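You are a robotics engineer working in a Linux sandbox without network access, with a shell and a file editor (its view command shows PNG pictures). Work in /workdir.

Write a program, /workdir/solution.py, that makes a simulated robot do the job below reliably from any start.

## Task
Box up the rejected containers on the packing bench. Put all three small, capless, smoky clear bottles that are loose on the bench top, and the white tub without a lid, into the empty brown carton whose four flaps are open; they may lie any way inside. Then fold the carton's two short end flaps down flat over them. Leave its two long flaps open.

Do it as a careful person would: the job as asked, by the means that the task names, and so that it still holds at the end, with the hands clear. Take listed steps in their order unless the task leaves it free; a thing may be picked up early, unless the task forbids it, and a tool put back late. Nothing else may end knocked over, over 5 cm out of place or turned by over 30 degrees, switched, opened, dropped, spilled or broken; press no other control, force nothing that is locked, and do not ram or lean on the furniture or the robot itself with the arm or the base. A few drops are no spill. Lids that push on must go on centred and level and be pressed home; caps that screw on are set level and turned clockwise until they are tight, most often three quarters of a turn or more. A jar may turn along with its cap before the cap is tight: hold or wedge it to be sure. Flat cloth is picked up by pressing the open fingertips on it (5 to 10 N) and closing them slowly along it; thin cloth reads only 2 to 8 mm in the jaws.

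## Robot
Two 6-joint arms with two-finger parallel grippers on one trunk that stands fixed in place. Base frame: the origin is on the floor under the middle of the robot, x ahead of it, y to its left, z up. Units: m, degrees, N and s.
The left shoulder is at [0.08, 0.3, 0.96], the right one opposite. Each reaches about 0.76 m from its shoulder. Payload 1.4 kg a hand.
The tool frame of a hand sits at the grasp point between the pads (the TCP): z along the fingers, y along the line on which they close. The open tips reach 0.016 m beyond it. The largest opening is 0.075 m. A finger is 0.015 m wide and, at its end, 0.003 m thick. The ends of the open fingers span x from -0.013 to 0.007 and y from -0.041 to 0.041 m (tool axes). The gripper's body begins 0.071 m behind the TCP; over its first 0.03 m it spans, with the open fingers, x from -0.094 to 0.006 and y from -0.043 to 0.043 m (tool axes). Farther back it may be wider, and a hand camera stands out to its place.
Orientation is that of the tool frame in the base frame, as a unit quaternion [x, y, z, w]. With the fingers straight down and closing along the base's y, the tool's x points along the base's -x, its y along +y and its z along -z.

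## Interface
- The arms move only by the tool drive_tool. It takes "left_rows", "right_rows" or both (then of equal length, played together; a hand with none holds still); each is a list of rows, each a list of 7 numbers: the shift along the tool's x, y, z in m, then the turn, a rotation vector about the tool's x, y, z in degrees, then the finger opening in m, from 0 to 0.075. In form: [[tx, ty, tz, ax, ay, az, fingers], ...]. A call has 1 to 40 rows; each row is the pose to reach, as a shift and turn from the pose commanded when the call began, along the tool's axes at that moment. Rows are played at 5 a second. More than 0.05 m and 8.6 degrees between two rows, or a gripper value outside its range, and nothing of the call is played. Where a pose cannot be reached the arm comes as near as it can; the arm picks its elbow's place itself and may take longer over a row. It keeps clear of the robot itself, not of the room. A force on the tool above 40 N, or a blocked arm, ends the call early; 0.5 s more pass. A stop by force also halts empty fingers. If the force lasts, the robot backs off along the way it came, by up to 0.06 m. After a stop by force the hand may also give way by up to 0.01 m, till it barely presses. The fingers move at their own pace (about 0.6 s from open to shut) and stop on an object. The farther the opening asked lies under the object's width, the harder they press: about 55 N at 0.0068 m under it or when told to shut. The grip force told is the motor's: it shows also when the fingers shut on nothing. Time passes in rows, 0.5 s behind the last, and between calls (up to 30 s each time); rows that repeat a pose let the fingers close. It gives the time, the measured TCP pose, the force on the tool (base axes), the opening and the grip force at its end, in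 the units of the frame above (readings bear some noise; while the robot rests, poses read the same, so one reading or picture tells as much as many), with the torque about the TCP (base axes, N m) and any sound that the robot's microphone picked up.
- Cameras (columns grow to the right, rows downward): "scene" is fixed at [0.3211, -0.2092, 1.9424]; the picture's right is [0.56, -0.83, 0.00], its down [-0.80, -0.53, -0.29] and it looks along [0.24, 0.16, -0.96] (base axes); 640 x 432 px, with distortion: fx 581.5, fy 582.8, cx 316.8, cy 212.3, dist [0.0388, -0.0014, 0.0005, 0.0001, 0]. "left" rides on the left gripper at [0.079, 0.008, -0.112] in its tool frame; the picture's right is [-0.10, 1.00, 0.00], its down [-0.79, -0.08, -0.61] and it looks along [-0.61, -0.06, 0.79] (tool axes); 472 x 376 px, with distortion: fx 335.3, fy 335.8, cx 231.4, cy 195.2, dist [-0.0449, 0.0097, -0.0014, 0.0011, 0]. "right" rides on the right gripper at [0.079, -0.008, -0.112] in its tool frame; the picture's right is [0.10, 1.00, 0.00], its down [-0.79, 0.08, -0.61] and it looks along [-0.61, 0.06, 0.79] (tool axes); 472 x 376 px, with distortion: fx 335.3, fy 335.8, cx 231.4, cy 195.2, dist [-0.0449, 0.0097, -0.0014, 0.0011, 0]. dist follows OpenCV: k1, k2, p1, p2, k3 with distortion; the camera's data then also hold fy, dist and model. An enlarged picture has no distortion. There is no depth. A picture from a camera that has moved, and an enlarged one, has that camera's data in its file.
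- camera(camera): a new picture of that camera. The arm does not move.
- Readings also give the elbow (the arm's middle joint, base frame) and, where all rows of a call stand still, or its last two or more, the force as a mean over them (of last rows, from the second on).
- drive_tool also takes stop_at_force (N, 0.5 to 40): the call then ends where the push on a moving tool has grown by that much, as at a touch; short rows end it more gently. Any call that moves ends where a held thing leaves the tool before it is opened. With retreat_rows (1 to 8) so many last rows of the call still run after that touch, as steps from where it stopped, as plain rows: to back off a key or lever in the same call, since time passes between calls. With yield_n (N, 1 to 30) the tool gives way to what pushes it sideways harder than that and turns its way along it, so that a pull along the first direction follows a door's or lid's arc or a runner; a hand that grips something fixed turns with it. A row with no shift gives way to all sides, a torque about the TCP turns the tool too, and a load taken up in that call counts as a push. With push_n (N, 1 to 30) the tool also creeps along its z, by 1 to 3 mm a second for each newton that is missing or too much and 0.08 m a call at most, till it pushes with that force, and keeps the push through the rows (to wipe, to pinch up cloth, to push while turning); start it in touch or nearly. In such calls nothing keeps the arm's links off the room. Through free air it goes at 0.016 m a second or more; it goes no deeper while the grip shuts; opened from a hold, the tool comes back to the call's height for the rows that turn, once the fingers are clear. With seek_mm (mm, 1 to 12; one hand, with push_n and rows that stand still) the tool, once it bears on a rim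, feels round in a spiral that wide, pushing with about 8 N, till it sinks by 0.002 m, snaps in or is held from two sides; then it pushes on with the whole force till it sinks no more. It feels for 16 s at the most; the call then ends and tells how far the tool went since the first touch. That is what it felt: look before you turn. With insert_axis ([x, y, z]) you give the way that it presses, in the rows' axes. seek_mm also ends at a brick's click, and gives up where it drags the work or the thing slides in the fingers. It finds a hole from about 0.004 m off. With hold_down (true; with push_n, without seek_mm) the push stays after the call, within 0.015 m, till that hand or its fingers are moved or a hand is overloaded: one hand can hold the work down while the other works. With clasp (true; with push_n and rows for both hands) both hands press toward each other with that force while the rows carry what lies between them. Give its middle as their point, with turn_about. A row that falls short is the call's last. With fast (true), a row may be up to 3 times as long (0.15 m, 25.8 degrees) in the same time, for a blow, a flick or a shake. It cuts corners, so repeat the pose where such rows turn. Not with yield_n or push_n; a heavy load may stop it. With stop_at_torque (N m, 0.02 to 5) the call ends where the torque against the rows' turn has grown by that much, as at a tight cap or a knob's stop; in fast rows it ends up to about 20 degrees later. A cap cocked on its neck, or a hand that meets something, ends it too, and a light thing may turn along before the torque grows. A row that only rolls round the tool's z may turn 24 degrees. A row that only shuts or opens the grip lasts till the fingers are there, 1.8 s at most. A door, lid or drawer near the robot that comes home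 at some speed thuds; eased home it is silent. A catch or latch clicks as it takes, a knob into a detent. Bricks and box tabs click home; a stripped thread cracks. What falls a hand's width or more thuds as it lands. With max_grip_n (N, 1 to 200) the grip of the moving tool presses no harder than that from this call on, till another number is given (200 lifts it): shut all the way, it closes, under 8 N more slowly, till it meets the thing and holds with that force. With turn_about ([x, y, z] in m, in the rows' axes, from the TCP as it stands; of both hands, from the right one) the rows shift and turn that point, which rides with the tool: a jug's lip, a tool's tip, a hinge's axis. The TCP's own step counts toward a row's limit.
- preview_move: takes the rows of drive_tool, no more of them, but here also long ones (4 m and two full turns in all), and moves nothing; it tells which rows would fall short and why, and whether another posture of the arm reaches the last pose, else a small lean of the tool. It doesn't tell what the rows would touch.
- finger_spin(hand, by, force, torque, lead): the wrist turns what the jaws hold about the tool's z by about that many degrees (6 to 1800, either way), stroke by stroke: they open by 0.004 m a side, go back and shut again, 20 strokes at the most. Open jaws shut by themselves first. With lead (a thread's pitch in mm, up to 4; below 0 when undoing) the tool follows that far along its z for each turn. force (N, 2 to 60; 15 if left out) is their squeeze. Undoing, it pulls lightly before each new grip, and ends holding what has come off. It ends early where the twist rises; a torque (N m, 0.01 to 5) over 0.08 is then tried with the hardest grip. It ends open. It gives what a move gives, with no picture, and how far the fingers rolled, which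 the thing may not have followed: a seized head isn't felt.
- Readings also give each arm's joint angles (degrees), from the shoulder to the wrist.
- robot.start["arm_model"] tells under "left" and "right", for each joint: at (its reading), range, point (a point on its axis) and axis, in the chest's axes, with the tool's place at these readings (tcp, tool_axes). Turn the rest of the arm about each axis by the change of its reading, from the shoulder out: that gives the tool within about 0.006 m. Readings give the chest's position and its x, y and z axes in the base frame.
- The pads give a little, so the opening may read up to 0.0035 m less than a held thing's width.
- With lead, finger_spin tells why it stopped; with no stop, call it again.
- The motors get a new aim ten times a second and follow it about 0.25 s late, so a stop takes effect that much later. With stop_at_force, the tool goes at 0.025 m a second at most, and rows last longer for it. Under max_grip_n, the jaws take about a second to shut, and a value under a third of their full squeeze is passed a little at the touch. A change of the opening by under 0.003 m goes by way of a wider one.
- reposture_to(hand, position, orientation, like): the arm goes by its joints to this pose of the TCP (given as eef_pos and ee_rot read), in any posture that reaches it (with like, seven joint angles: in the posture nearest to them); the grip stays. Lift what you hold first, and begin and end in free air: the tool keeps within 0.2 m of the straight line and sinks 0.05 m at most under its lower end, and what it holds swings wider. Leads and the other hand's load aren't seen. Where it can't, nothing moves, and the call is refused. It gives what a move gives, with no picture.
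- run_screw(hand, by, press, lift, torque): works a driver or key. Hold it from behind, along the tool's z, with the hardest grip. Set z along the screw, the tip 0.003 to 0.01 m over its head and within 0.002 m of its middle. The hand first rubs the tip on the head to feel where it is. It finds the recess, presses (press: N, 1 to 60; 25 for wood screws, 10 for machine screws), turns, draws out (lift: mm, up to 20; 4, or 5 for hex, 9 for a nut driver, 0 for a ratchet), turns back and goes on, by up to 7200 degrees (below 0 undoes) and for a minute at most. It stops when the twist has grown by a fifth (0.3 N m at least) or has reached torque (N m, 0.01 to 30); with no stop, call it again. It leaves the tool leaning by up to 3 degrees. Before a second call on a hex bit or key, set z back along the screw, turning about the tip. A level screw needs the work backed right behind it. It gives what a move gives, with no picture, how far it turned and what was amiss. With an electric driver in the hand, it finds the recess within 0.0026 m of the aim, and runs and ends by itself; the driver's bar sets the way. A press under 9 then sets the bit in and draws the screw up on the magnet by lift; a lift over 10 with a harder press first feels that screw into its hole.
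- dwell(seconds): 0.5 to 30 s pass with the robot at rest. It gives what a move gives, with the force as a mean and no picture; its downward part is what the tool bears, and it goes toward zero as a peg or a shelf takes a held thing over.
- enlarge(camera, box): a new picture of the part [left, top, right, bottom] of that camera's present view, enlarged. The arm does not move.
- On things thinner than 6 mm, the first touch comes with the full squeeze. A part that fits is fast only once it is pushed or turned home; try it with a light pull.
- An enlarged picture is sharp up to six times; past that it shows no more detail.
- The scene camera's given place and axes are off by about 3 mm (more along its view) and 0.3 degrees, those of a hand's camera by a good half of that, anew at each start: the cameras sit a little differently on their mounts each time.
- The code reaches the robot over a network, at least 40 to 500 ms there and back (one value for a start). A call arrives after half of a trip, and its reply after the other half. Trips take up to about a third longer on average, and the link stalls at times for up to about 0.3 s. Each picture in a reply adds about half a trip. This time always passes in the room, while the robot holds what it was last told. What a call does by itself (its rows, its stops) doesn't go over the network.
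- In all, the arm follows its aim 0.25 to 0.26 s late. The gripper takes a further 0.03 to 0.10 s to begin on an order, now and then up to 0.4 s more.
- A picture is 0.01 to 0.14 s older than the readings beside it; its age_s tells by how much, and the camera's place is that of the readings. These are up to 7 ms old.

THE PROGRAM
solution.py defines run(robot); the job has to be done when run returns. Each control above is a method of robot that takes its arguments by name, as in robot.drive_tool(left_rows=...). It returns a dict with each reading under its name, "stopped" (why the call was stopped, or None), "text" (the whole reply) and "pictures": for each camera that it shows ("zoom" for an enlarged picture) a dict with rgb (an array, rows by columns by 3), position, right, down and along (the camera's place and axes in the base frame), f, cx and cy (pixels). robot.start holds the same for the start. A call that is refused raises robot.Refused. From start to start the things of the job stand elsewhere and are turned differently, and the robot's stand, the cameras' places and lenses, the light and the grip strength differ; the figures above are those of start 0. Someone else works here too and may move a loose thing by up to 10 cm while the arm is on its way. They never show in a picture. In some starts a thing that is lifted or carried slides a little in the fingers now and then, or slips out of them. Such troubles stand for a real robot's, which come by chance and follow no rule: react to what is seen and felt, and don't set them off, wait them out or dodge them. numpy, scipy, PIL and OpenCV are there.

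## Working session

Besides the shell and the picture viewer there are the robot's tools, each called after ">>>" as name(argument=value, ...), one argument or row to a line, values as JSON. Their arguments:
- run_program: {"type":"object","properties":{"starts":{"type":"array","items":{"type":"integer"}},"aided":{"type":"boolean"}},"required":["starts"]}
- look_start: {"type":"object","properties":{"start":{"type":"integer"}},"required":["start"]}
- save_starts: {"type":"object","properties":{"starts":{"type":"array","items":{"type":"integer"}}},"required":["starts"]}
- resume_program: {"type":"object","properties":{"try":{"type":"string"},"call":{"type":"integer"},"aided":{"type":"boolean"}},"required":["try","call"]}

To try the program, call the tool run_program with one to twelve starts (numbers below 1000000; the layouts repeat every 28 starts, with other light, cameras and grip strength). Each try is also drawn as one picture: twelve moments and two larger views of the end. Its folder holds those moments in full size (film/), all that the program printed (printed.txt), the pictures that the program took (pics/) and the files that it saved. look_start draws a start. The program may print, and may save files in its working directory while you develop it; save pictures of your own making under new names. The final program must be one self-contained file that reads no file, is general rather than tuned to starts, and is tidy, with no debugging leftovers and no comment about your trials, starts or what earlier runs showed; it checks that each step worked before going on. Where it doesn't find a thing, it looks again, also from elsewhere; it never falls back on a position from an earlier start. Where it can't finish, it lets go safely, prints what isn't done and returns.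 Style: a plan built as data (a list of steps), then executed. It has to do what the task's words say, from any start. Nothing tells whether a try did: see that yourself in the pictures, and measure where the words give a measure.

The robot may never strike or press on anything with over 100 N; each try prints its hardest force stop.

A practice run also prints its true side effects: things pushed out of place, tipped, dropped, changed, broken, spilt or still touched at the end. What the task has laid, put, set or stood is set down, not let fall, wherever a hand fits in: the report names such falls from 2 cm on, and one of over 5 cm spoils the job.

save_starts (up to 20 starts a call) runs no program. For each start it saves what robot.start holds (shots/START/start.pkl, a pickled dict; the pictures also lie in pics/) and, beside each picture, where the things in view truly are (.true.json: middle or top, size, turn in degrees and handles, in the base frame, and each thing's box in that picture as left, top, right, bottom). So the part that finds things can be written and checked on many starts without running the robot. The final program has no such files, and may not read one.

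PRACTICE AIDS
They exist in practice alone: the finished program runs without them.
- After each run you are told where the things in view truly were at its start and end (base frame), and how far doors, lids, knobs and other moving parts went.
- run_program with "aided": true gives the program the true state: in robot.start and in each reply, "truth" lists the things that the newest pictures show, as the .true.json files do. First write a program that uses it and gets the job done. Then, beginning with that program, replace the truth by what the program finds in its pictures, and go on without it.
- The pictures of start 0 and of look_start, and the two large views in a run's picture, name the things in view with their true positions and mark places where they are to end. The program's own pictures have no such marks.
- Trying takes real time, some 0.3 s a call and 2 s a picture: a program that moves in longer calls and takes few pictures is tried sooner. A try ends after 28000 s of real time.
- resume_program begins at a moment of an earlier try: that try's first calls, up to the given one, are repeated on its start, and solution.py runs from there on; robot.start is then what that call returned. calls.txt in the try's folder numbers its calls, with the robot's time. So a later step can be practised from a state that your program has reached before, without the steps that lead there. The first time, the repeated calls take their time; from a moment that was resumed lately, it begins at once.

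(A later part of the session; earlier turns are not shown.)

```bash
cd /workdir && wc -l src/* && cat src/c_vision.py
```

```text
  153 src/a_arm.py
  127 src/b_things.py
  308 src/c_vision.py
  191 src/d_plan.py
  174 src/e_robot.py
  290 src/f_job.py
  106 src/z_dbg.py
 1349 total


# ---------------------------------------------------------------- seeing

# Colours are logarithms: of red over green, of green over blue, and of green.
BENCH_COLOUR = np.array([0.03, 0.1, 4.9])
FOUND_LIKENESS = 0.4
SIGHTED_LIKENESS = {"bottle": 0.42, "tub": 0.34}


def read(image, pixels):
    """The image's values at any array of pixel positions; zero outside the image."""
    count = pixels.size // 2
    rows = np.resize(pixels.astype(np.float32), (count // 1024 + 1, 1024, 2))
    values = cv2.remap(image, rows, None, cv2.INTER_LINEAR)
    return values.reshape(-1, *image.shape[2:])[:count].reshape(pixels.shape[:-1] + image.shape[2:])


def camera_pose(picture):
    axes = np.c_[picture["right"], picture["down"], picture["along"]]
    return np.array(picture["position"], float), Rotation.from_matrix(axes).as_matrix()


class View:
    """An undistorted picture, the pose of its camera, and maps of what it shows."""

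    def __init__(self, picture, position, axes):
        self.position, self.axes = position, axes
        self.focal = np.array([picture["f"], picture.get("fy", picture["f"])])
        self.centre = np.array([picture["cx"], picture["cy"]])
        rgb = np.asarray(picture["rgb"], np.float32)
        self.size = rgb.shape[1::-1]
        if picture.get("dist") is not None:
            lens = np.vstack([np.c_[np.diag(self.focal), self.centre], UP])
            maps = cv2.initUndistortRectifyMap(lens, np.array(picture["dist"]), None, lens, self.size, cv2.CV_32FC1)
            rgb = cv2.remap(rgb, *maps, cv2.INTER_LINEAR, borderMode=cv2.BORDER_REPLICATE)
        red, green, blue = np.moveaxis(np.log(cv2.GaussianBlur(rgb, (0, 0), 0.8) + 6), -1, 0)
        self.colour = np.dstack([red - green, green - blue, green])
        self.clear = np.ones(green.shape, np.uint8)
        self.amber = self.cardboard = self.pale = self.white = self.bright_line = self.edges = self.depth = None

    def local(self, points):
        return (points - self.position) @ self.axes

    def pixels(self, local):
        return self.centre + self.focal * local[..., :2] / np.maximum(local[..., 2:], 0.01)

    def project(self, points):
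        return self.pixels(self.local(points))

    def cover(self, spheres):
        """A mask of the convex hull of the spheres."""
        ring = np.radians(np.arange(0, 360, 30))
        rims = self.local(spheres[:, None, :3]) + spheres[:, None, 3:] * np.c_[np.cos(ring), np.sin(ring), 0 * ring]
        hull = cv2.convexHull(self.pixels(rims).reshape(-1, 2).round().astype(np.int32))
        return cv2.fillConvexPoly(np.zeros_like(self.clear), hull, 1) > 0

    def bench_colour(self, carton):
        """The colour of the bench top beside the carton, or None if too little of it shows."""
        points = grid(np.arange(0.5, 0.75, 0.01), np.arange(-0.6, 0.6, 0.01), [BENCH_Z]).T
        if carton:
            bulk = Solid(carton.origin + BENCH_Z * UP, carton.axes, (HALF_WIDTH + 0.02, HALF_LENGTH + 0.02, 0.21))
            points = points[bulk.ray_depth(self.position, points - self.position) > 1]
        pixels = self.project(points)
        colours = read(self.colour, pixels)[read(self.clear, pixels) > 0]
        colours = colours[(np.abs(colours - BENCH_COLOUR) < [0.2, 0.2, 1.2]).all(1)]
        return np.median(colours, 0) if len(colours) > 100 else None

    def classify(self, bench):
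        """Map cardboard and amber by their colour against the bench's, and edges by their doubled direction."""
        red, yellow, light = np.moveaxis(self.colour - bench, -1, 0)
        self.amber = ramp(red, 0.08, 0.2) * ramp(light - 2 * red, -1.3, -1.6)
        self.cardboard = ramp(red + yellow, 0.08, 0.3) * ramp(yellow - red, 0.32, 0.2) * (1 - self.amber)
        self.pale = ramp(np.hypot(red, yellow - 0.05), 0.22, 0.12) * ramp(light, -1.4, -1.0)
        self.white = (light - red - yellow).astype(np.float32)
        brighter = cv2.morphologyEx(self.white, cv2.MORPH_TOPHAT, np.ones((7, 7)))
        self.bright_line = cv2.GaussianBlur(ramp(brighter, 0.03, 0.1) * ramp(light, -0.6, -0.3), (0, 0), 1.0)
        dx, dy = (cv2.Sobel(self.colour, cv2.CV_32F, *order, scale=1 / 8) for order in ((1, 0), (0, 1)))
        xx, yy, xy = (cv2.GaussianBlur(dot(a, b), (0, 0), 1.0) for a, b in ((dx, dx), (dy, dy), (dx, dy)))
        self.edges = cv2.GaussianBlur(np.dstack([xx - yy, 2 * xy]) / (xx + yy + 0.015 ** 2)[..., None], (0, 0), 1.0)

    def limit(self, solids):
        """Note how far each pixel sees before one of the boxes is in the way."""
        across = (np.dstack(np.meshgrid(*(np.arange(1, n, 3) for n in self.size))) - self.centre) / self.focal
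        rays = across @ self.axes.T[:2] + self.axes[:, 2]
        depth = np.min([solid.ray_depth(self.position, rays) for solid in solids], 0).astype(np.float32)
        self.depth = cv2.resize(cv2.erode(depth, None), self.size, interpolation=cv2.INTER_NEAREST) * self.clear

    def hide(self, item):
        self.depth[self.cover(item.spheres() + [0, 0, 0, 0.002])] = 0

    def sees(self, points):
        local = self.local(points)
        return (local[..., 2] > 0.03) & (local[..., 2] < read(self.depth, self.pixels(local).round()))

    def edge_match(self, points, tangents):
        """From -1 to 1, how well the picture's edges run along the tangents at the points."""
        pixels = self.project(points)
        dx, dy = np.moveaxis(unit(self.project(points + 1e-4 * tangents) - pixels + 1e-9), -1, 0)
        return -dot(read(self.edges, pixels), np.stack([dx * dx - dy * dy, 2 * dx * dy], -1))


def outline(view, boxes):
    """Points along the joint outline of boxes: as weights of the boxes' corners, and their outward normals."""
    covered, corners = np.zeros_like(view.clear), np.vstack(boxes)
    pixels, single = view.pixels(corners), np.eye(len(corners))
    weights, normals = [], []
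    for first in range(0, len(corners), 8):
        hull = first + cv2.convexHull(pixels[first:first + 8].astype(np.float32), returnPoints=False)[:, 0]
        cv2.fillConvexPoly(covered, (16 * pixels[hull]).round().astype(np.int32), 1, shift=4)
        following = np.roll(hull, -1)
        sides = pixels[following] - pixels[hull]
        walked = np.r_[0, np.cumsum(np.linalg.norm(sides, axis=1))]
        share, side = np.modf(np.interp(np.arange(0.5, walked[-1], 4), walked, np.arange(len(walked))))
        side, share = side.astype(int), share[:, None]
        weights.append((1 - share) * single[hull[side]] + share * single[following[side]])
        normals.append(unit(sides[side])[:, ::-1] * [1, -1])
    weights, normals = np.vstack(weights), np.vstack(normals)
    pixels = view.pixels(weights @ corners)
    shown = (read(covered, pixels + 2.5 * normals) == 0) & (read(view.clear, pixels) > 0)
    return weights[shown], normals[shown]


def fit_carton(views, model, spread, widths):
    """Find the parameters, about zero with the given spread, that lay the carton's outline on its edges.

    The model gives the carton's corners in each camera's axes. Each outline point is drawn to the cardboard edges
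    near it, within a width in pixels that shrinks. Also returns how well each view bears the outline out, 0 to 1.
    """
    count = len(spread)
    params = np.zeros(count)
    for width in widths:
        steps = np.arange(-int(4 * width) - 2, int(4 * width) + 3.0)
        shapes = np.array([model(p * spread) for p in params + np.vstack([np.zeros(count), 0.01 * np.eye(count)])])
        slopes, edges, owners = [], [], []
        for k, view in enumerate(views):
            weights, normals = outline(view, shapes[0, k])
            pixels = view.pixels(weights @ shapes[:, k].reshape(count + 1, -1, 3))
            across = pixels[0][:, None] + normals[:, None] * steps[:, None]
            profile, clear = read(view.cardboard, across), read(view.clear, across)
            edges.append(np.maximum(profile[:, :-4] - profile[:, 4:], 0) ** 2 * clear[:, :-4] * clear[:, 4:])
            slopes.append(100 * dot(pixels[1:] - pixels[0], normals).T)
            owners += [k] * len(normals)
        slopes, edges, steps, change = np.vstack(slopes), np.vstack(edges), steps[2:-2], np.zeros(count)
        for _ in range(8):
            near = edges * np.exp(-0.5 * ((steps - (slopes @ change)[:, None]) / width) ** 2)
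            mass = near.sum(1) + 1e-9
            trust = mass / (mass + 0.5)
            pull = slopes.T * trust / (4 * width ** 2)
            change = np.linalg.solve(pull @ slopes + np.eye(count), pull @ (near @ steps / mass) - params)
        params = params + change
    return params * spread, np.bincount(owners, trust, len(views)) / (np.bincount(owners, None, len(views)) + 10)


def spot_carton(view):
    """Roughly where a patch of cardboard of the open carton's size lies on the bench."""
    x, y, yaw = grid(np.arange(0.5, 0.74, 0.01), np.arange(-0.3, 0.31, 0.01), np.arange(-25, 26, 5))
    u, v = grid(np.linspace(-1, 1, 7), np.linspace(-1, 1, 9))
    border = np.maximum(np.abs(u), np.abs(v)) == 1
    inner = np.c_[u * (HALF_WIDTH + 0.01), v * (HALF_LENGTH + 0.005), 0 * u + BENCH_Z + 0.16]
    outer = np.c_[u * (HALF_WIDTH + 0.055), v * (HALF_LENGTH + 0.045), 0 * u + BENCH_Z + 0.16][border]
    inside, outside = (read(view.cardboard, view.project(np.c_[x, y, 0 * x][:, None] + points @ turn("z", -yaw)))
                       for points in (inner, outer))
    best = np.argmax(2 * inside.mean(1) - outside.mean(1))
    return Carton([x[best], y[best], yaw[best], 102, 102, 107, 107])


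def refine_carton(view, guess):
    spread = np.array([0.015, 0.015, 4, 4, 4, 4, 4])
    change, support = fit_carton([view], lambda p: [view.local(Carton(guess.state + p).corners())], spread,
                                 (12, 8, 5, 3, 2, 1.2, 1.2))
    return Carton(guess.state + change), support[0]


def flap_angle(views, carton, index):
    """The angle at which a short flap's three free edges lie best on the edges in the views."""
    angles, share = np.arange(-6, 136), np.linspace(-0.9, 0.9, 16)
    marks = np.vstack([grid([1], share, [1]).T, grid([1], [-1, 1], share[::2]).T])
    flaps = [carton.flap(index, angle) for angle in angles]
    points = np.array([flap.centre + (marks * flap.half) @ flap.axes.T for flap in flaps])
    tangents = np.array([np.where(marks[:, 2:] == 1, flap.axes[:, 1], flap.axes[:, 2]) for flap in flaps])
    normals, scores = np.array([flap.axes[:, :1].T for flap in flaps]), 0
    for view in views:
        view.limit(carton.solids()[:4] + carton.flaps()[2:])
        rays = unit(view.position - points)
        face_on = ramp(np.abs(dot(rays, normals)), 0.05, 0.25)  # seen edge-on, a flap would match any straight line
        scores += (view.edge_match(points, tangents) * view.sees(points + 0.004 * rays) * face_on).sum(1)
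    return angles[np.argmax(scores)]


def contour_marks(kind):
    """Points on a container's contour, as rows of height, radius, angle round it and whether it is on a rim."""
    shape = SHAPES[kind]
    top = shape.length / 2
    shoulder = top - (0.03 if kind == "bottle" else 0.008)
    marks = [(top, shape.mouth_radius - 0.001, angle, 1) for angle in range(0, 360, 20)]
    marks += [(0.002 - top, shape.radius - 0.002, angle, 1) for angle in range(210, 331, 24)]
    marks += [(z, shape.radius - 0.0005, angle, 0) for z in np.linspace(0.008 - top, shoulder, 6) for angle in (0, 180)]
    if kind == "bottle":
        marks += [(z, shape.mouth_radius, angle, 0) for z in (top - 0.003, top - 0.008) for angle in (0, 180)]
        marks += [(shoulder + 0.002, shape.radius - 0.001, angle, 1) for angle in range(30, 151, 30)]
    return np.array(marks).T


def likeness(views, kind, centres, axes):
    """From -1 to 1, how well the views show such a container at each of the poses."""
    height, radius, angle, on_rim = contour_marks(kind)[:, :, None]
    cos, sin = np.cos(np.radians(angle)), np.sin(np.radians(angle))
    total, seen = np.zeros(len(centres)), np.zeros(len(centres))
    for view in views:
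        ray = unit(centres - view.position)[:, None]
        aside = unit(np.cross(ray, axes[:, None]) + 1e-9)
        away = np.cross(axes[:, None], aside)
        rim = radius * (cos * aside + sin * away)
        points = centres[:, None] + height * axes[:, None] + rim
        tangents = np.where(on_rim, cos * away - sin * aside, np.cross(aside, ray))
        without, contour, just_within, within = (view.project(points + k * (centres[:, None] - points))
                                                 for k in (-0.2, 0, 0.07, 0.3))
        match = view.edge_match(points, tangents)
        if kind == "bottle":
            match = 0.6 * match + 0.6 * read(view.amber, within) - 0.2
        elif axes[0, 2] < 0.5:  # a lying tub shows as a patch that is whiter than its surroundings
            contrast = ramp(read(view.white, within) - read(view.white, without), 0, 0.3)
            match = 0.5 * match + 0.7 * contrast * read(view.pale, within) - 0.31
        else:
            mouth = read(view.bright_line, contour) - read(view.bright_line, within) - 0.3
            mouth *= (height[:, 0] == height.max()) * ramp(-dot(ray, axes[:, None]), 0.1, 0.5)
            match = 0.8 * match + 0.6 * mouth + read(view.pale, just_within) - 1
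        visible = view.sees(points)
        total += (match * visible).mean(1)
        seen += visible.mean(1)
    return total / (seen + 0.25)


def resting(kind, carton, x, y, heading=None):
    """Centres and axes of containers on the bench or the carton's floor, upright or lying towards heading."""
    shape = SHAPES[kind]
    u, v, _ = np.abs(carton.local(np.c_[x, y, 0 * x])).T
    ground = np.where((u < HALF_WIDTH) & (v < HALF_LENGTH), FLOOR_Z, BENCH_Z)
    if heading is None:
        return np.c_[x, y, ground + shape.length / 2], np.tile(UP, (len(x), 1))
    return np.c_[x, y, ground + shape.radius], turn("z", heading)[:, :, 0]


def best_item(views, kind, carton, places, lying):
    """The pose, at or near one of the places, that looks most like such a container, and its likeness."""
    poses = np.vstack([places.T, np.zeros(len(places))])
    offsets = [grid([0], [0], np.arange(0, 360, 15) if lying else [0])]
    offsets += [grid(*[step * np.arange(-2, 3)] * 2, [-2e3 * step, 0, 2e3 * step] if lying else [0])
                for step in (0.003, 0.001)]
    for offset, keep in zip(offsets, (30, 5, 1)):
        poses = (poses[:, :, None] + offset[:, None]).reshape(3, -1)
        centres, axes = resting(kind, carton, poses[0], poses[1], poses[2] if lying else None)
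        scores = np.concatenate([likeness(views, kind, centres[k:k + 4000], axes[k:k + 4000])
                                 for k in range(0, len(centres), 4000)])
        best = np.argsort(-scores)[:keep]
        poses = poses[:, best]
    return Item(kind, centres[best[0]], axes[best[0]], not lying), scores[best[0]]


def hinted(view, first_view, kind, lying, centres):
    """Where a container is worth looking for: a bottle near amber, a fallen tub where there is new white."""
    pixels = view.project(centres)
    if kind == "bottle":
        return read(cv2.dilate(view.amber, None, iterations=6), pixels) > 0.5
    before = read(cv2.dilate(first_view.white, None, iterations=2), first_view.project(centres))
    return not lying or read(view.white * view.pale, pixels) > np.maximum(before, 0) + 0.15


def find_items(views, first_view, carton, known):
    """The known containers and the further ones that the views show, on the bench or in the carton."""
    items = list(known)
    for view in views:
        view.limit(carton.solids())
        for item in known:
            view.hide(item)
    for kind in missing(known).elements():
        best, best_score = None, FOUND_LIKENESS
        for lying, step in ((False, 0.005), (True, 0.008)):
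            places = grid(np.arange(0.47, 0.87, step), np.arange(-0.7, 0.7, step)).T
            centres = resting(kind, carton, *places.T, 0 * places[:, 0] if lying else None)[0]
            free = np.min([s.distance(centres) for s in carton.solids()[:4] + [i.solid() for i in items]], 0)
            hints = [view.sees(centres) & hinted(view, first_view, kind, lying, centres) for view in views]
            places = places[(free > 0.7 * SHAPES[kind].radius) & np.any(hints, 0)]
            if len(places):
                item, score = best_item(views, kind, carton, places, lying)
                if score > best_score:
                    best, best_score = item, score
        if best is not None:
            items.append(best)
            for view in views:
                view.hide(best)
    return items


def sight(view, item, carton, least_likeness):
    """The container where a view from close by shows it, about where it is expected."""
    view.limit(carton.solids())
    ray = unit(item.centre - view.position)
    aside = unit(np.cross(ray, UP))
    axes, best = np.array([aside, np.cross(aside, ray), ray]), np.zeros(3)
    for step, counts in ((0.0015, (12, 8, 0)), (0.0006, (3, 3, 7))):
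        shifts = best + grid(*[np.arange(-count, count + 1) for count in counts]).T * [step, step, 0.002]
        scores = likeness([view], item.kind, item.centre + shifts @ axes, np.tile(item.axis, (len(shifts), 1)))
        best = shifts[np.argmax(scores - 200 * dot(shifts, shifts))]
    if scores.max() < least_likeness:
        raise Setback(f"the {item.kind} is no longer where it was")
    return item.moved(best @ axes)
```

```bash
cd /workdir && cat src/f_job.py && cat dev/s18.py && cat dev/build.sh
```

```text
# ---------------------------------------------------------------- the job

TOTAL = sum(shape.count for shape in SHAPES.values())
LEAST_WIDTH, FLAT_ENOUGH = 0.02, 10
# Places for the left hand's camera, in the carton's axes; those for the right hand are their mirror images.
SIGHTING_PLACES = [(-0.38, 0.10, 1.12), (-0.25, 0.20, 1.18), (-0.33, 0.30, 1.02), (-0.18, 0.40, 1.10),
                   (-0.08, 0.42, 1.02)]
# Such places for a search, each with the point to look at.
LOOKOUTS = [((-0.20, 0.42, 1.08), (0.0, 0.22, 0.86)), ((-0.30, 0.35, 1.12), (0.0, 0.48, 0.86)),
            ((-0.15, 0.14, 1.24), (0.0, -0.02, 0.86))]


class Job:
    """What is known of the bench, and the steps of the job. A step raises Setback unless it has worked."""

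    def __init__(self, robot):
        self.rig = Rig(robot)
        self.hands = list(self.rig.hands.values())
        self.carton, self.loose, self.packed, self.tried, self.taken_from = None, [], [], [], None

    def obstacles(self, without=None):
        solids = [item.solid() for item in self.loose if item is not without]
        solids += [item.solid(-GRAZE) for item in self.packed]
        return solids + (self.carton.solids() if self.carton else [])

    def path_to(self, hand, q):
        return plan_path(hand.arm, hand.q, q, hand.body(), self.obstacles() + [BENCH, EQUIPMENT])

    def travel(self, hand, p, rot):
        self.rig.follow({hand: self.path_to(hand, hand.arm.joints(p, rot))})

    def rise(self, hand, most):
        """Lift the hand straight up, as far as there is room."""
        p, rot = hand.pose()
        points = p + np.linspace(0, most, 8)[:, None] * UP
        gaps = hand.arm.gaps(points, rot, hand.body(), self.obstacles() + [BENCH])
        free = np.cumprod(gaps[1:] > min(gaps[0] - 0.003, 0.008)).sum()
        if free:
            self.rig.slide(hand, rot, points[free])
            self.rig.trim(hand, points[free, 2])

    def park(self):
        """Take the hands back from the bench, out of the scene camera's way."""
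        goals = {hand: hand.nominal.joints(np.array([0.27, 0.4 * hand.arm.sign, 1.0]), tool_axes(0, 25))
                 for hand in self.hands}
        paths = {hand: self.path_to(hand, q) for hand, q in goals.items() if np.abs(hand.q - q).max() > 0.05}
        if paths:
            self.rig.follow(paths)

    def look_from(self, hand, eye, target):
        mirror, hand.opening = np.array([1, hand.arm.sign, 1]), 0.0
        eye, target = self.carton.world([eye * mirror, target * mirror])
        self.travel(hand, *viewpoint(hand.arm, eye, target, self.obstacles()))
        return self.rig.hand_view(hand, self.carton)

    def follow_carton(self):
        """Check where the carton stands; returns the view of it and whether it has moved."""
        for guess in (self.carton, None):
            guess = guess or spot_carton(self.rig.scene_view(bench_part(-0.5, 0.5), None))
            view = self.rig.scene_view(guess.corners(), guess)
            carton, support = refine_carton(view, guess)
            if support > 0.5:
                moved = not self.carton or np.abs(carton.corners() - self.carton.corners()).max() > 0.007
                if moved:
                    self.packed = [item.moved(carton.origin - self.carton.origin) for item in self.packed]
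                    self.carton = carton
                return view, moved
        raise Setback("the open carton is not in sight")

    def find_carton(self):
        for hand in self.hands:
            self.rig.anchor(hand)
        self.park()
        self.follow_carton()

    def calibrate(self, hand):
        """Find the errors of an arm and its camera from views of the carton."""
        hand.correct(0 * ERROR_SPREAD)
        views, postures = zip(*[(self.look_from(hand, eye, (0, 0, 0.92)), hand.q) for eye in SIGHTING_PLACES])

        def model(params):
            corners = Carton(self.carton.state + np.r_[0, 0, 0, params[:4]]).corners()
            cameras = [hand.camera(q, params[4:]) for q in postures]
            return [(corners - position) @ axes for position, axes in cameras]

        self.park()
        if self.follow_carton()[1]:
            raise Setback("the carton was moved while the hand looked at it")
        params, support = fit_carton(views, model, np.r_[[1.5] * 4, ERROR_SPREAD], (25, 16, 10, 6, 4, 2.5, 1.5, 1.2))
        if support.mean() < 0.4:
            raise Setback(f"the {hand.side} camera does not show the carton as expected")
        hand.correct(params[4:])
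        self.carton = Carton(self.carton.state + np.r_[0, 0, 0, params[:4]])

    def file(self, found):
        """Sort what was found into loose and packed, and keep such known things as are out of sight now."""
        def merge(known, seen):
            known.sort(key=lambda item: -min([np.linalg.norm(item.centre - o.centre) for o in seen], default=1))
            for item in known:
                if missing(found)[item.kind] and missing(seen)[item.kind] > missing(known)[item.kind]:
                    seen.append(item)
                    found.append(item)
            return seen

        outside = [item for item in found if not self.carton.holds(item.centre)]
        self.packed = merge(self.packed, [item for item in found if item not in outside])
        self.loose = merge(self.loose, outside)

    def failed_grasps(self, item):
        """The grasps that have been tried on a container which is still in the same place."""
        return [grasp for grasp in self.tried if np.linalg.norm(grasp.item.centre - item.centre) < 0.008]

    def trusted(self):
        """The containers that were found, but for those which the hands have twice failed to take."""
        return [item for item in self.loose if len(self.failed_grasps(item)) < 2] + self.packed

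    def survey(self):
        """Find the containers with the scene camera, and look for missing or doubtful ones with the hands' cameras."""
        self.park()
        views, y = [self.follow_carton()[0]], self.carton.origin[1]
        views += [self.rig.scene_view(bench_part(y + 0.14 * sign, 0.6 * sign), self.carton) for sign in (1, -1)]
        first_view = self.rig.classified("scene", self.rig.overview, self.carton)
        self.file(find_items(views, first_view, self.carton, []))
        for eye, target in LOOKOUTS:
            for hand in self.hands:
                if missing(self.trusted()):
                    view = self.look_from(hand, eye, target)
                    self.park()
                    self.file(find_items([view], first_view, self.carton, self.trusted()))

    def grasps(self):
        """The best grasp for each loose container within reach, the easiest first."""
        grasps = []
        for item in self.loose:
            solids = self.obstacles(item) + [slab(max(EQUIPMENT_X, item.centre[0] + 0.06), EQUIPMENT_TOP)]
            arms = [hand.arm for hand in self.hands if self.carton.local(item.centre)[1] * hand.arm.sign > -HALF_LENGTH]
            options = [best_grasp(arm, item, solids, self.failed_grasps(item)) for arm in arms]
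            grasps.append(max(options, key=lambda grasp: grasp.score))
        grasps = sorted((grasp for grasp in grasps if grasp.score > comfort(-0.5)), key=lambda grasp: -grasp.score)
        if not grasps or grasps[0].score < comfort(-0.015):
            raise Setback("no further container is in sight and within reach")
        return grasps

    def pick(self, hand, grasp):
        """Approach in stages, aiming anew at each, then grip and lift."""
        item, offset, ahead = grasp.item, grasp.p - grasp.item.centre, grasp.rot[:, 2]
        # A poor view will do for a thing that a second survey has found in the same place.
        least_likeness = SIGHTED_LIKENESS[item.kind] * (0.5 if self.failed_grasps(item) else 1)
        self.tried.append(grasp)
        hand.opening = grasp.opening
        self.travel(hand, grasp.p - APPROACH * ahead, grasp.rot)
        for stage in ((APPROACH, APPROACH / 2), (APPROACH / 2, 0)):
            item = sight(self.rig.hand_view(hand, self.carton), item, self.carton, least_likeness)
            self.rig.slide(hand, grasp.rot, *[item.centre + offset - back * ahead for back in stage])
        self.rig.trim(hand, (item.centre + offset)[2])
        p, rot = hand.pose()
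        self.rig.set_fingers(hand, 0.0)
        self.loose.remove(grasp.item)
        self.taken_from, hand.load = (p, rot), item.held(p, rot)
        hand.load.centre[1] = 0
        self.check_grip(hand)
        self.rig.slide(hand, grasp.rot, p + LIFT * UP)
        self.check_grip(hand)

    def check_grip(self, hand):
        if hand.width <= LEAST_WIDTH:
            kind, hand.load = hand.load.kind, None
            raise Setback(f"the {kind} is not in the {hand.side} hand")

    def release(self, hand):
        """Open the fingers, and return the thing that they held."""
        item, hand.load = hand.load.moved(*hand.pose()), None
        self.rig.set_fingers(hand, min(hand.width + RELEASE_GAP, WIDE_OPEN))
        return item

    def place(self, hand, waiting):
        """Carry the load towards the carton, check that it still stands there, and set the load down in it."""
        def way_in():
            loads = [(hand.arm, hand.load)] + [(grasp.arm, grasp.item.held(grasp.p, grasp.rot)) for grasp in waiting]
            p, rot = best_place([Placings(arm, load, self.carton, self.packed) for arm, load in loads])
            return p, rot, self.path_to(hand, hand.arm.joints(p + LIFT * UP, rot))

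        p, rot, path = way_in()
        top = np.argmax(hand.arm.pose(path)[0][:, 2])
        self.rig.follow({hand: path[:top + 1]})
        self.check_grip(hand)
        if self.follow_carton()[1]:
            top, (p, rot, path) = 0, way_in()
        self.rig.follow({hand: path[top:]}, 1.5 * GENTLE)
        self.rig.slide(hand, rot, p)
        self.check_grip(hand)
        self.packed.append(self.release(hand))
        self.rise(hand, LIFT)

    def pack(self, count):
        """See to it that so many containers are in the carton."""
        if not self.loose and len(self.packed) < count:
            self.survey()
        if len(self.packed) < count:
            grasp, *waiting = self.grasps()
            hand = self.rig.hands[grasp.arm.side]
            self.pick(hand, grasp)
            self.place(hand, waiting)
            self.survey()
        if len(self.packed) < count:
            raise Setback("the container is not in the carton")

    def measure_short_flaps(self):
        views = []
        for hand in self.hands:
            views.append(self.look_from(hand, SIGHTING_PLACES[1], (0, 0, 0.92)))
            self.park()
        self.carton = self.carton.with_short_flaps([flap_angle(views, self.carton, index) for index in (0, 1)])

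    def fold(self):
        """Lead both short flaps round their hinges with the shut fingertips, and check that they stay down."""
        self.follow_carton()
        arcs = {hand: folding_path(hand.arm, self.carton) for hand in self.hands}
        for hand in self.hands:
            hand.opening = 0.0
        self.rig.follow({hand: self.path_to(hand, arc[0]) for hand, arc in arcs.items()})
        self.rig.follow({hand: arc[:-8] for hand, arc in arcs.items()}, GENTLE)
        self.rig.follow({hand: arc[-8:] for hand, arc in arcs.items()}, GENTLE / 3)
        self.carton = self.carton.with_short_flaps([5, 5])
        self.rig.follow({hand: arc[:len(arc) // 2:-1] for hand, arc in arcs.items()}, GENTLE)
        self.park()
        self.measure_short_flaps()
        if self.carton.angles[:2].max() > FLAT_ENOUGH:
            raise Setback("a short flap is not flat")

    def put_back(self, hand):
        p, rot = self.taken_from
        if np.linalg.norm(hand.pose()[0] - p) > 1.5 * LIFT:
            self.rise(hand, LIFT)
            self.travel(hand, p + LIFT * UP, rot)
        self.rig.slide(hand, rot, p)
        self.release(hand)

    def withdraw(self):
        """Put back whatever a hand still holds, and take the hands away from the bench."""
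        for hand in self.hands:
            if hand.load is not None and hand.width > LEAST_WIDTH:
                self.put_back(hand)
            hand.load = None
            if hand.pose()[0][0] > 0.35:
                self.rise(hand, 0.07)
        self.park()
        self.loose = []


Step = namedtuple("Step", "name action tries")


def build_plan(job):
    plan = [Step("find the carton", job.find_carton, 2)]
    plan += [Step(f"calibrate the {hand.side} arm", partial(job.calibrate, hand), 3) for hand in job.hands]
    plan += [Step("find the containers", job.survey, 2)]
    plan += [Step(f"pack container {n} of {TOTAL}", partial(job.pack, n), 6) for n in range(1, TOTAL + 1)]
    return plan + [Step("fold the short flaps", job.fold, 3)]


def attempt(name, action, refused):
    try:
        action()
    except (Setback, refused) as setback:
        print(f"{name}: {setback}")
        return False
    return True


def carry_out(job, step, refused):
    """Try a step until it has worked. After a setback the hands let go and withdraw before anything else is done."""
    for _ in range(step.tries):
        if attempt(step.name, step.action, refused):
            return True
        if not any(attempt("withdrawing", job.withdraw, refused) for _ in range(4)):
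            break
    return False


def run(robot):
    job = Job(robot)
    plan = build_plan(job)
    for index, step in enumerate(plan):
        if not carry_out(job, step, robot.Refused):
            print("Not done:", "; ".join(step.name for step in plan[index:]))
            return
    print("The containers are in the carton and its short flaps are down.")
exec(open('dev/common.py').read())
import re
src=open('src/c_vision.py').read(); base=src[src.index('def likeness'):src.index('def resting')]
line='match = 0.5 * match + 0.7 * contrast * read(view.pale, within) - 0.31'
variants={'now':line,'edge':'match = 0.8 * match','mix':'match = 0.8 * match + 0.4 * contrast * read(view.pale, within) - 0.2'}
cases=[]
for run in ('025_start121','025_start113','025_start126'):
    L=load_run('runs/'+run); first=first_of('runs/'+run,[e for e in L if e['cam']=='scene'][-1]['bench'])
    for l in open('runs/%s/notes.txt'%run):
        if 'grasp left t~' in l:
            t=float(l.split()[0]); hs=[]
            for e in L:
                if t<e['t']<t+14:
                    if e['cam']=='scene': break
                    hs.append(e)
            k=max(i for i,e in enumerate(L) if e['cam']=='scene' and e['t']<=t+0.01); sc=L[k-2:k+1]; c=Carton(sc[-1]['carton'])
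            it=[i for i in find_items([remake(e) for e in sc],first,c,[]) if i.kind=='tub'][0]
            cases+=[(run,e,it,c) for e in hs]
for run,e,it,c in cases:
    v=remake(e); out=''
    for name,l in variants.items():
        exec(base.replace(line,l))
        for flip in (0,1):
            i2=Item('tub',it.centre,it.axis*(np.sign(it.axis@(v.position-it.centre)) if flip else 1),False)
            if flip or name=='now':
                s=sight(v,i2,c,-9); out+=' | %s %s %.2f'%(name,((s.centre-it.centre)*1e3).round(),likeness([v],'tub',s.centre[None],s.axis[None])[0])
    away=Item('tub',it.centre+[0.03,0.06,0],i2.axis,False); exec(base.replace(line,variants['edge'])); s=sight(v,away,c,-9)
    print(run[-3:],e['t'],out,'|| moved %.2f'%likeness([v],'tub',s.centre[None],s.axis[None])[0])
cd /workdir; if [ "$1" = dbg ]; then cat src/[a-y]_*.py src/z_dbg.py $2 > solution.py; else cat src/[a-y]_*.py > solution.py; fi; python3 -c "import ast;ast.parse(open('solution.py').read())"; cat src/[a-y]_*.py | awk 'length>120{print NR": "length}'; cat src/[a-y]_*.py | wc -l
```

```bash
cd /workdir && cat src/a_arm.py src/b_things.py
```

```text
"""Pack three amber bottles and a white tub into the open carton, then fold its short flaps down.

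The carton and the containers are found by matching models of them to the pictures. Each arm is calibrated by
looking at the carton, and every move is planned round the things on the bench. Lengths are in metres, joint angles
in radians and all other angles in degrees.
"""
from collections import Counter, namedtuple
from functools import partial

import cv2
import numpy as np
from scipy.optimize import minimize
from scipy.spatial.transform import Rotation

UP = np.array([0.0, 0.0, 1.0])
SIDES = {"left": 1, "right": -1}


class Setback(Exception):
    """Something did not go as planned; the step may be tried again."""


def unit(v):
    return v / np.linalg.norm(v, axis=-1, keepdims=True)


def dot(a, b):
    return (a * b).sum(-1)


def grid(*ranges):
    """All combinations of the given values, one row for each range."""
    return np.stack(np.meshgrid(*ranges, indexing="ij"), -1).reshape(-1, len(ranges)).T


def ramp(value, zero, one):
    return np.clip((value - zero) / (one - zero), 0, 1).astype(np.float32)


def bearing(v):
    return np.degrees(np.arctan2(v[..., 1], v[..., 0]))


def turn(axis, degrees):
    """Rotation matrices about a coordinate axis."""
    a = np.radians(np.asarray(degrees, float))
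    i, j = {"x": (1, 2), "y": (2, 0), "z": (0, 1)}[axis]
    m = np.broadcast_to(np.eye(3), a.shape + (3, 3)).copy()
    m[..., i, i] = m[..., j, j] = np.cos(a)
    m[..., j, i], m[..., i, j] = np.sin(a), -np.sin(a)
    return m


def tool_axes(heading, pitch, roll=0.0):
    """The tool's axes with the fingers leaning from straight down by pitch, towards heading."""
    return turn("z", heading) @ turn("y", 180 - np.asarray(pitch, float)) @ turn("z", roll)


# ---------------------------------------------------------------- the arm

SHOULDER_OUT, UPPER_ARM, FOREARM, WRIST_LINK, TCP_AHEAD, TCP_ASIDE = 0.02, 0.264, 0.2522, 0.0739, 0.1663, 0.044
JOINT_LOW = np.radians([-120, -80, 15, -70, -84, -112])
JOINT_HIGH = np.radians([120, 110, 155, 97, 84, 112])
JOINT_LEVER = np.array([0.55, 0.55, 0.4, 0.25, 0.17, 0.12])
WIDE_OPEN = 0.075
CAMERA_PLACE = np.array([0.079, 0, -0.112])
# A finger in slices: its z, how far its back reaches along x, and its thickness.
FINGER = [(0.016, -0.008, 0.003), (0.002, -0.017, 0.006), (-0.014, -0.029, 0.010),
          (-0.030, -0.047, 0.016), (-0.047, -0.091, 0.024), (-0.066, -0.094, 0.024)]


class Arm:
    """An arm's kinematics. Its errors are the offsets of its six joint readings, then the shift of its base."""

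    def __init__(self, side, errors=(0.0,) * 9):
        self.side, self.sign, self.offsets = side, SIDES[side], np.array(errors[:6])
        self.base = np.array([0.06, 0.3 * self.sign, 0.96]) + errors[6:]

    def chain(self, q):
        """The TCP, the tool's axes, and each joint's origin and axis."""
        q = q + self.offsets
        c, s = np.cos(q[..., :1]), np.sin(q[..., :1])
        out, across = np.concatenate([c, s, 0 * c], -1), np.concatenate([-s, c, 0 * c], -1)
        lean = np.cumsum(q[..., 1:4], -1)[..., None]
        links = np.sin(lean) * out[..., None, :] + np.cos(lean) * UP
        shoulder = self.base + SHOULDER_OUT * out
        elbow = shoulder + UPPER_ARM * links[..., 0, :]
        knuckle = elbow + FOREARM * links[..., 1, :]
        wrist = knuckle + WRIST_LINK * links[..., 2, :]
        under = np.cross(across, links[..., 2, :])
        z = np.cos(q[..., 4:5]) * links[..., 2, :] + np.sin(q[..., 4:5]) * across
        x = np.cos(q[..., 5:]) * under + np.sin(q[..., 5:]) * np.cross(z, under)
        origins = np.stack([self.base + 0 * out, shoulder, elbow, knuckle, wrist, wrist], -2)
        axes = np.stack([UP + 0 * out, across, across, across, -under, z], -2)
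        return wrist + TCP_AHEAD * z + TCP_ASIDE * x, np.stack([x, np.cross(z, x), z], -1), origins, axes

    def pose(self, q):
        return self.chain(q)[:2]

    def joints(self, p, rot, least_bend=0.0):
        """The joint angles for tool poses, elbow up; an arm that cannot reach a pose points towards it."""
        x, z = rot[..., 0], rot[..., 2]
        wrist = p - TCP_AHEAD * z - TCP_ASIDE * x - self.base
        out = unit(wrist * [1, 1, 0])
        across = np.cross(UP, out)
        link = unit(z - dot(z, across)[..., None] * across)
        knuckle = wrist - WRIST_LINK * link - SHOULDER_OUT * out
        cosine = (dot(knuckle, knuckle) - UPPER_ARM ** 2 - FOREARM ** 2) / (2 * UPPER_ARM * FOREARM)
        elbow = np.arccos(np.clip(cosine, -1, np.cos(least_bend)))
        shoulder = (np.arctan2(dot(knuckle, out), knuckle[..., 2])
                    - np.arctan2(FOREARM * np.sin(elbow), UPPER_ARM + FOREARM * np.cos(elbow)))
        under = np.cross(across, link)
        return np.stack(np.broadcast_arrays(
            np.arctan2(out[..., 1], out[..., 0]), shoulder, elbow,
            np.arctan2(dot(link, out), link[..., 2]) % (2 * np.pi) - shoulder - elbow,
            np.arcsin(dot(z, across)), np.arctan2(dot(np.cross(under, x), z), dot(under, x))), -1) - self.offsets

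    def hand(self, opening):
        """Fingers, gripper body and camera as spheres: rows of x, y, z and radius in the tool's axes."""
        spheres = [(x, sign * (opening / 2 + thick - 0.002), z, 0.002) for sign in (-1, 1)
                   for z, back, thick in FINGER for x in np.linspace(0.005, back + 0.002, int(-back / 0.02) + 2)]
        spheres += [(x, y, -0.075, 0.012) for x in np.linspace(-0.004, -0.084, 5) for y in (-0.033, 0.033)]
        spheres += [(x, y, -0.075, 0.012) for x in (-0.004, -0.084) for y in (-0.011, 0.011)]
        spheres += [(-0.044, 0, z, 0.031) for z in np.linspace(-0.1, -0.17, 4)] + [(-0.08, 0, -0.098, 0.018)]
        spheres += [(x, 0.006 * self.sign, -0.121, 0.006) for x in np.linspace(0, 0.064, 5)]
        return np.array(spheres + [(0.086, 0.008 * self.sign, -0.12, 0.017)])

    def spheres(self, q, hand):
        """Centres and radii of the spheres of hand, wrist and forearm, and how many joints move each."""
        p, rot, origins, axes = self.chain(q)
        elbow, knuckle, wrist = (origins[..., k:k + 1, :] for k in (2, 3, 4))
        share = np.linspace(0, 1, 8)[:, None]
        centres = [p[..., None, :] + hand[:, :3] @ np.swapaxes(rot, -1, -2),
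                   wrist + 0.052 * axes[..., 4:5, :], (wrist + knuckle) / 2, knuckle + share * (elbow - knuckle)]
        radii = np.r_[hand[:, 3], 0.038, 0.038, 0.04, np.full(7, 0.035)]
        return np.concatenate(centres, -2), radii, np.r_[np.full(len(hand), 6), 4, 4, np.full(8, 3)]

    def lowest(self, q, hand):
        centres, radii, _ = self.spheres(q, hand)
        return (centres[..., 2] - radii).min(-1)

    def clearance(self, q, hand, solids):
        centres, radii, _ = self.spheres(q, hand)
        return np.min([(solid.distance(centres) - radii).min(-1) for solid in solids], 0)

    def gaps(self, p, rot, hand, solids):
        """The room to spare at each tool pose, from the solids and from full stretch; -1 where it is out of reach."""
        q, gaps = self.joints(p, rot), np.full(len(p), -1.0)
        reachable = ((q >= JOINT_LOW) & (q <= JOINT_HIGH)).all(-1)
        if reachable.any():
            slack = 0.3 * (np.cos(JOINT_LOW[2]) - np.cos(q[reachable, 2]))
            gaps[reachable] = np.minimum(self.clearance(q[reachable], hand, solids), slack)
        return gaps


# ---------------------------------------------------------------- the things on the bench

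BENCH_Z = 0.82
FLOOR_Z = BENCH_Z + 0.006
HALF_LENGTH, HALF_WIDTH, WALL_HEIGHT = 0.155, 0.105, 0.102
Flap = namedtuple("Flap", "facing hinge_out hinge_z half_width length")
# The left and right short flaps, then the near and far long ones.
FLAPS = [Flap(facing, 0.1535, BENCH_Z + 0.1, 0.0995, 0.0995) for facing in (90, -90)]
FLAPS += [Flap(facing, 0.1032, BENCH_Z + 0.105, 0.1537, 0.1023) for facing in (180, 0)]
Shape = namedtuple("Shape", "count radius length mouth_radius")
SHAPES = {"bottle": Shape(3, 0.023, 0.085, 0.0165), "tub": Shape(1, 0.031, 0.097, 0.031)}


class Solid:
    """A box, or a cylinder along its own z, given by its half sizes."""

    def __init__(self, centre, axes, half, is_round=False):
        self.centre, self.axes, self.half, self.is_round = np.array(centre, float), axes, np.array(half), is_round

    def distance(self, points):
        local = (points - self.centre) @ self.axes
        a, b, c = np.moveaxis(np.abs(local) - self.half, -1, 0)
        if self.is_round:
            a, b = np.hypot(local[..., 0], local[..., 1]) - self.half[0], -1
        inside = np.minimum(np.maximum(np.maximum(a, b), c), 0)
        return np.sqrt(np.maximum(a, 0) ** 2 + np.maximum(b, 0) ** 2 + np.maximum(c, 0) ** 2) + inside

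    def corners(self):
        return self.centre + (grid([-1, 1], [-1, 1], [-1, 1]).T * self.half) @ self.axes.T

    def ray_depth(self, origin, rays):
        """How far along each ray the box is met, or 10 where it is missed."""
        start, rays = (origin - self.centre) @ self.axes, rays @ self.axes + 1e-12
        middle, span = -start / rays, self.half / np.abs(rays)
        near, far = (middle - span).max(-1), (middle + span).min(-1)
        return np.where((near < far) & (far > 0), near, 10.0)


def slab(front, top):
    """Everything beyond x = front and below z = top."""
    return Solid([front + 1, 0, top - 1], np.eye(3), (1, 2, 1))


def bench_part(right, left):
    """The corners of the space between two values of y in which loose things may stand."""
    return grid([0.46, 0.84], [right, left], [BENCH_Z, BENCH_Z + 0.1]).T


class Carton:
    """The carton's x, y and yaw, then the angles of its flaps, counted from lying shut."""

    def __init__(self, state):
        self.state = np.array(state, float)
        self.origin, self.yaw, self.angles = np.r_[self.state[:2], 0], self.state[2], self.state[3:]
        self.axes = turn("z", self.yaw)

    def local(self, points):
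        return (points - self.origin) @ self.axes

    def world(self, points):
        return self.origin + np.asarray(points) @ self.axes.T

    def holds(self, point, margin=0.0):
        return bool((np.abs(self.local(point)[:2]) < np.array([HALF_WIDTH, HALF_LENGTH]) + margin).all())

    def with_short_flaps(self, angles):
        return Carton(np.r_[self.state[:3], angles, self.angles[2:]])

    def flap(self, index, angle):
        """A flap at that angle, with its x pointing to its outer face and its z away from the hinge."""
        flap = FLAPS[index]
        wall = turn("z", self.yaw + flap.facing)
        axes = wall @ turn("y", angle - 90)
        centre = self.origin + flap.hinge_out * wall[:, 0] + flap.hinge_z * UP + flap.length / 2 * axes[:, 2]
        return Solid(centre, axes, (0.0015, flap.half_width, flap.length / 2))

    def flaps(self):
        return [self.flap(index, angle) for index, angle in enumerate(self.angles)]

    def solids(self):
        walls, middle = [], self.origin + (BENCH_Z + WALL_HEIGHT / 2) * UP
        for flap in FLAPS:
            axes = turn("z", self.yaw + flap.facing)
            half = (0.0015, flap.half_width + 0.003, WALL_HEIGHT / 2 + 0.001)
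            walls.append(Solid(middle + flap.hinge_out * axes[:, 0], axes, half))
        return walls + self.flaps()

    def corners(self):
        """The corners of the body and of each flap."""
        body = Solid(self.origin + (BENCH_Z + WALL_HEIGHT / 2) * UP, self.axes,
                     (HALF_WIDTH, HALF_LENGTH, WALL_HEIGHT / 2))
        return np.array([solid.corners() for solid in [body] + self.flaps()])


class Item:
    """A bottle or the tub; its axis points to its mouth."""

    def __init__(self, kind, centre, axis=UP, upright=True):
        self.kind, self.shape, self.upright = kind, SHAPES[kind], upright
        self.centre, self.axis = np.array(centre, float), np.array(axis, float)

    def moved(self, shift, rot=np.eye(3)):
        return Item(self.kind, shift + rot @ self.centre, rot @ self.axis, self.upright)

    def held(self, p, rot):
        """The same thing in the axes of a tool at that pose."""
        return self.moved(-p @ rot, rot.T)

    def solid(self, margin=0.0):
        x = unit(np.cross(self.axis, [0.8, 0.1, 0.6]))
        half = np.array([self.shape.radius, self.shape.radius, self.shape.length / 2]) + margin
        return Solid(self.centre, np.c_[x, np.cross(self.axis, x), self.axis], half, True)

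    def spheres(self):
        radius, reach = self.shape.radius, self.shape.length / 2
        around = np.radians(np.arange(0, 360, 45))
        rim = np.c_[np.cos(around), np.sin(around)] * (radius - 0.005)
        local = [(0, 0, z, radius) for z in np.array([-1, 0, 1]) * (reach - radius)]
        local = np.array(local + [(x, y, z, 0.005) for x, y in rim for z in (0.005 - reach, reach - 0.005)])
        return np.c_[self.centre + local[:, :3] @ self.solid().axes.T, local[:, 3]]


def missing(items):
    """How many of each kind there are besides these."""
    return Counter({kind: shape.count for kind, shape in SHAPES.items()}) - Counter(item.kind for item in items)
```

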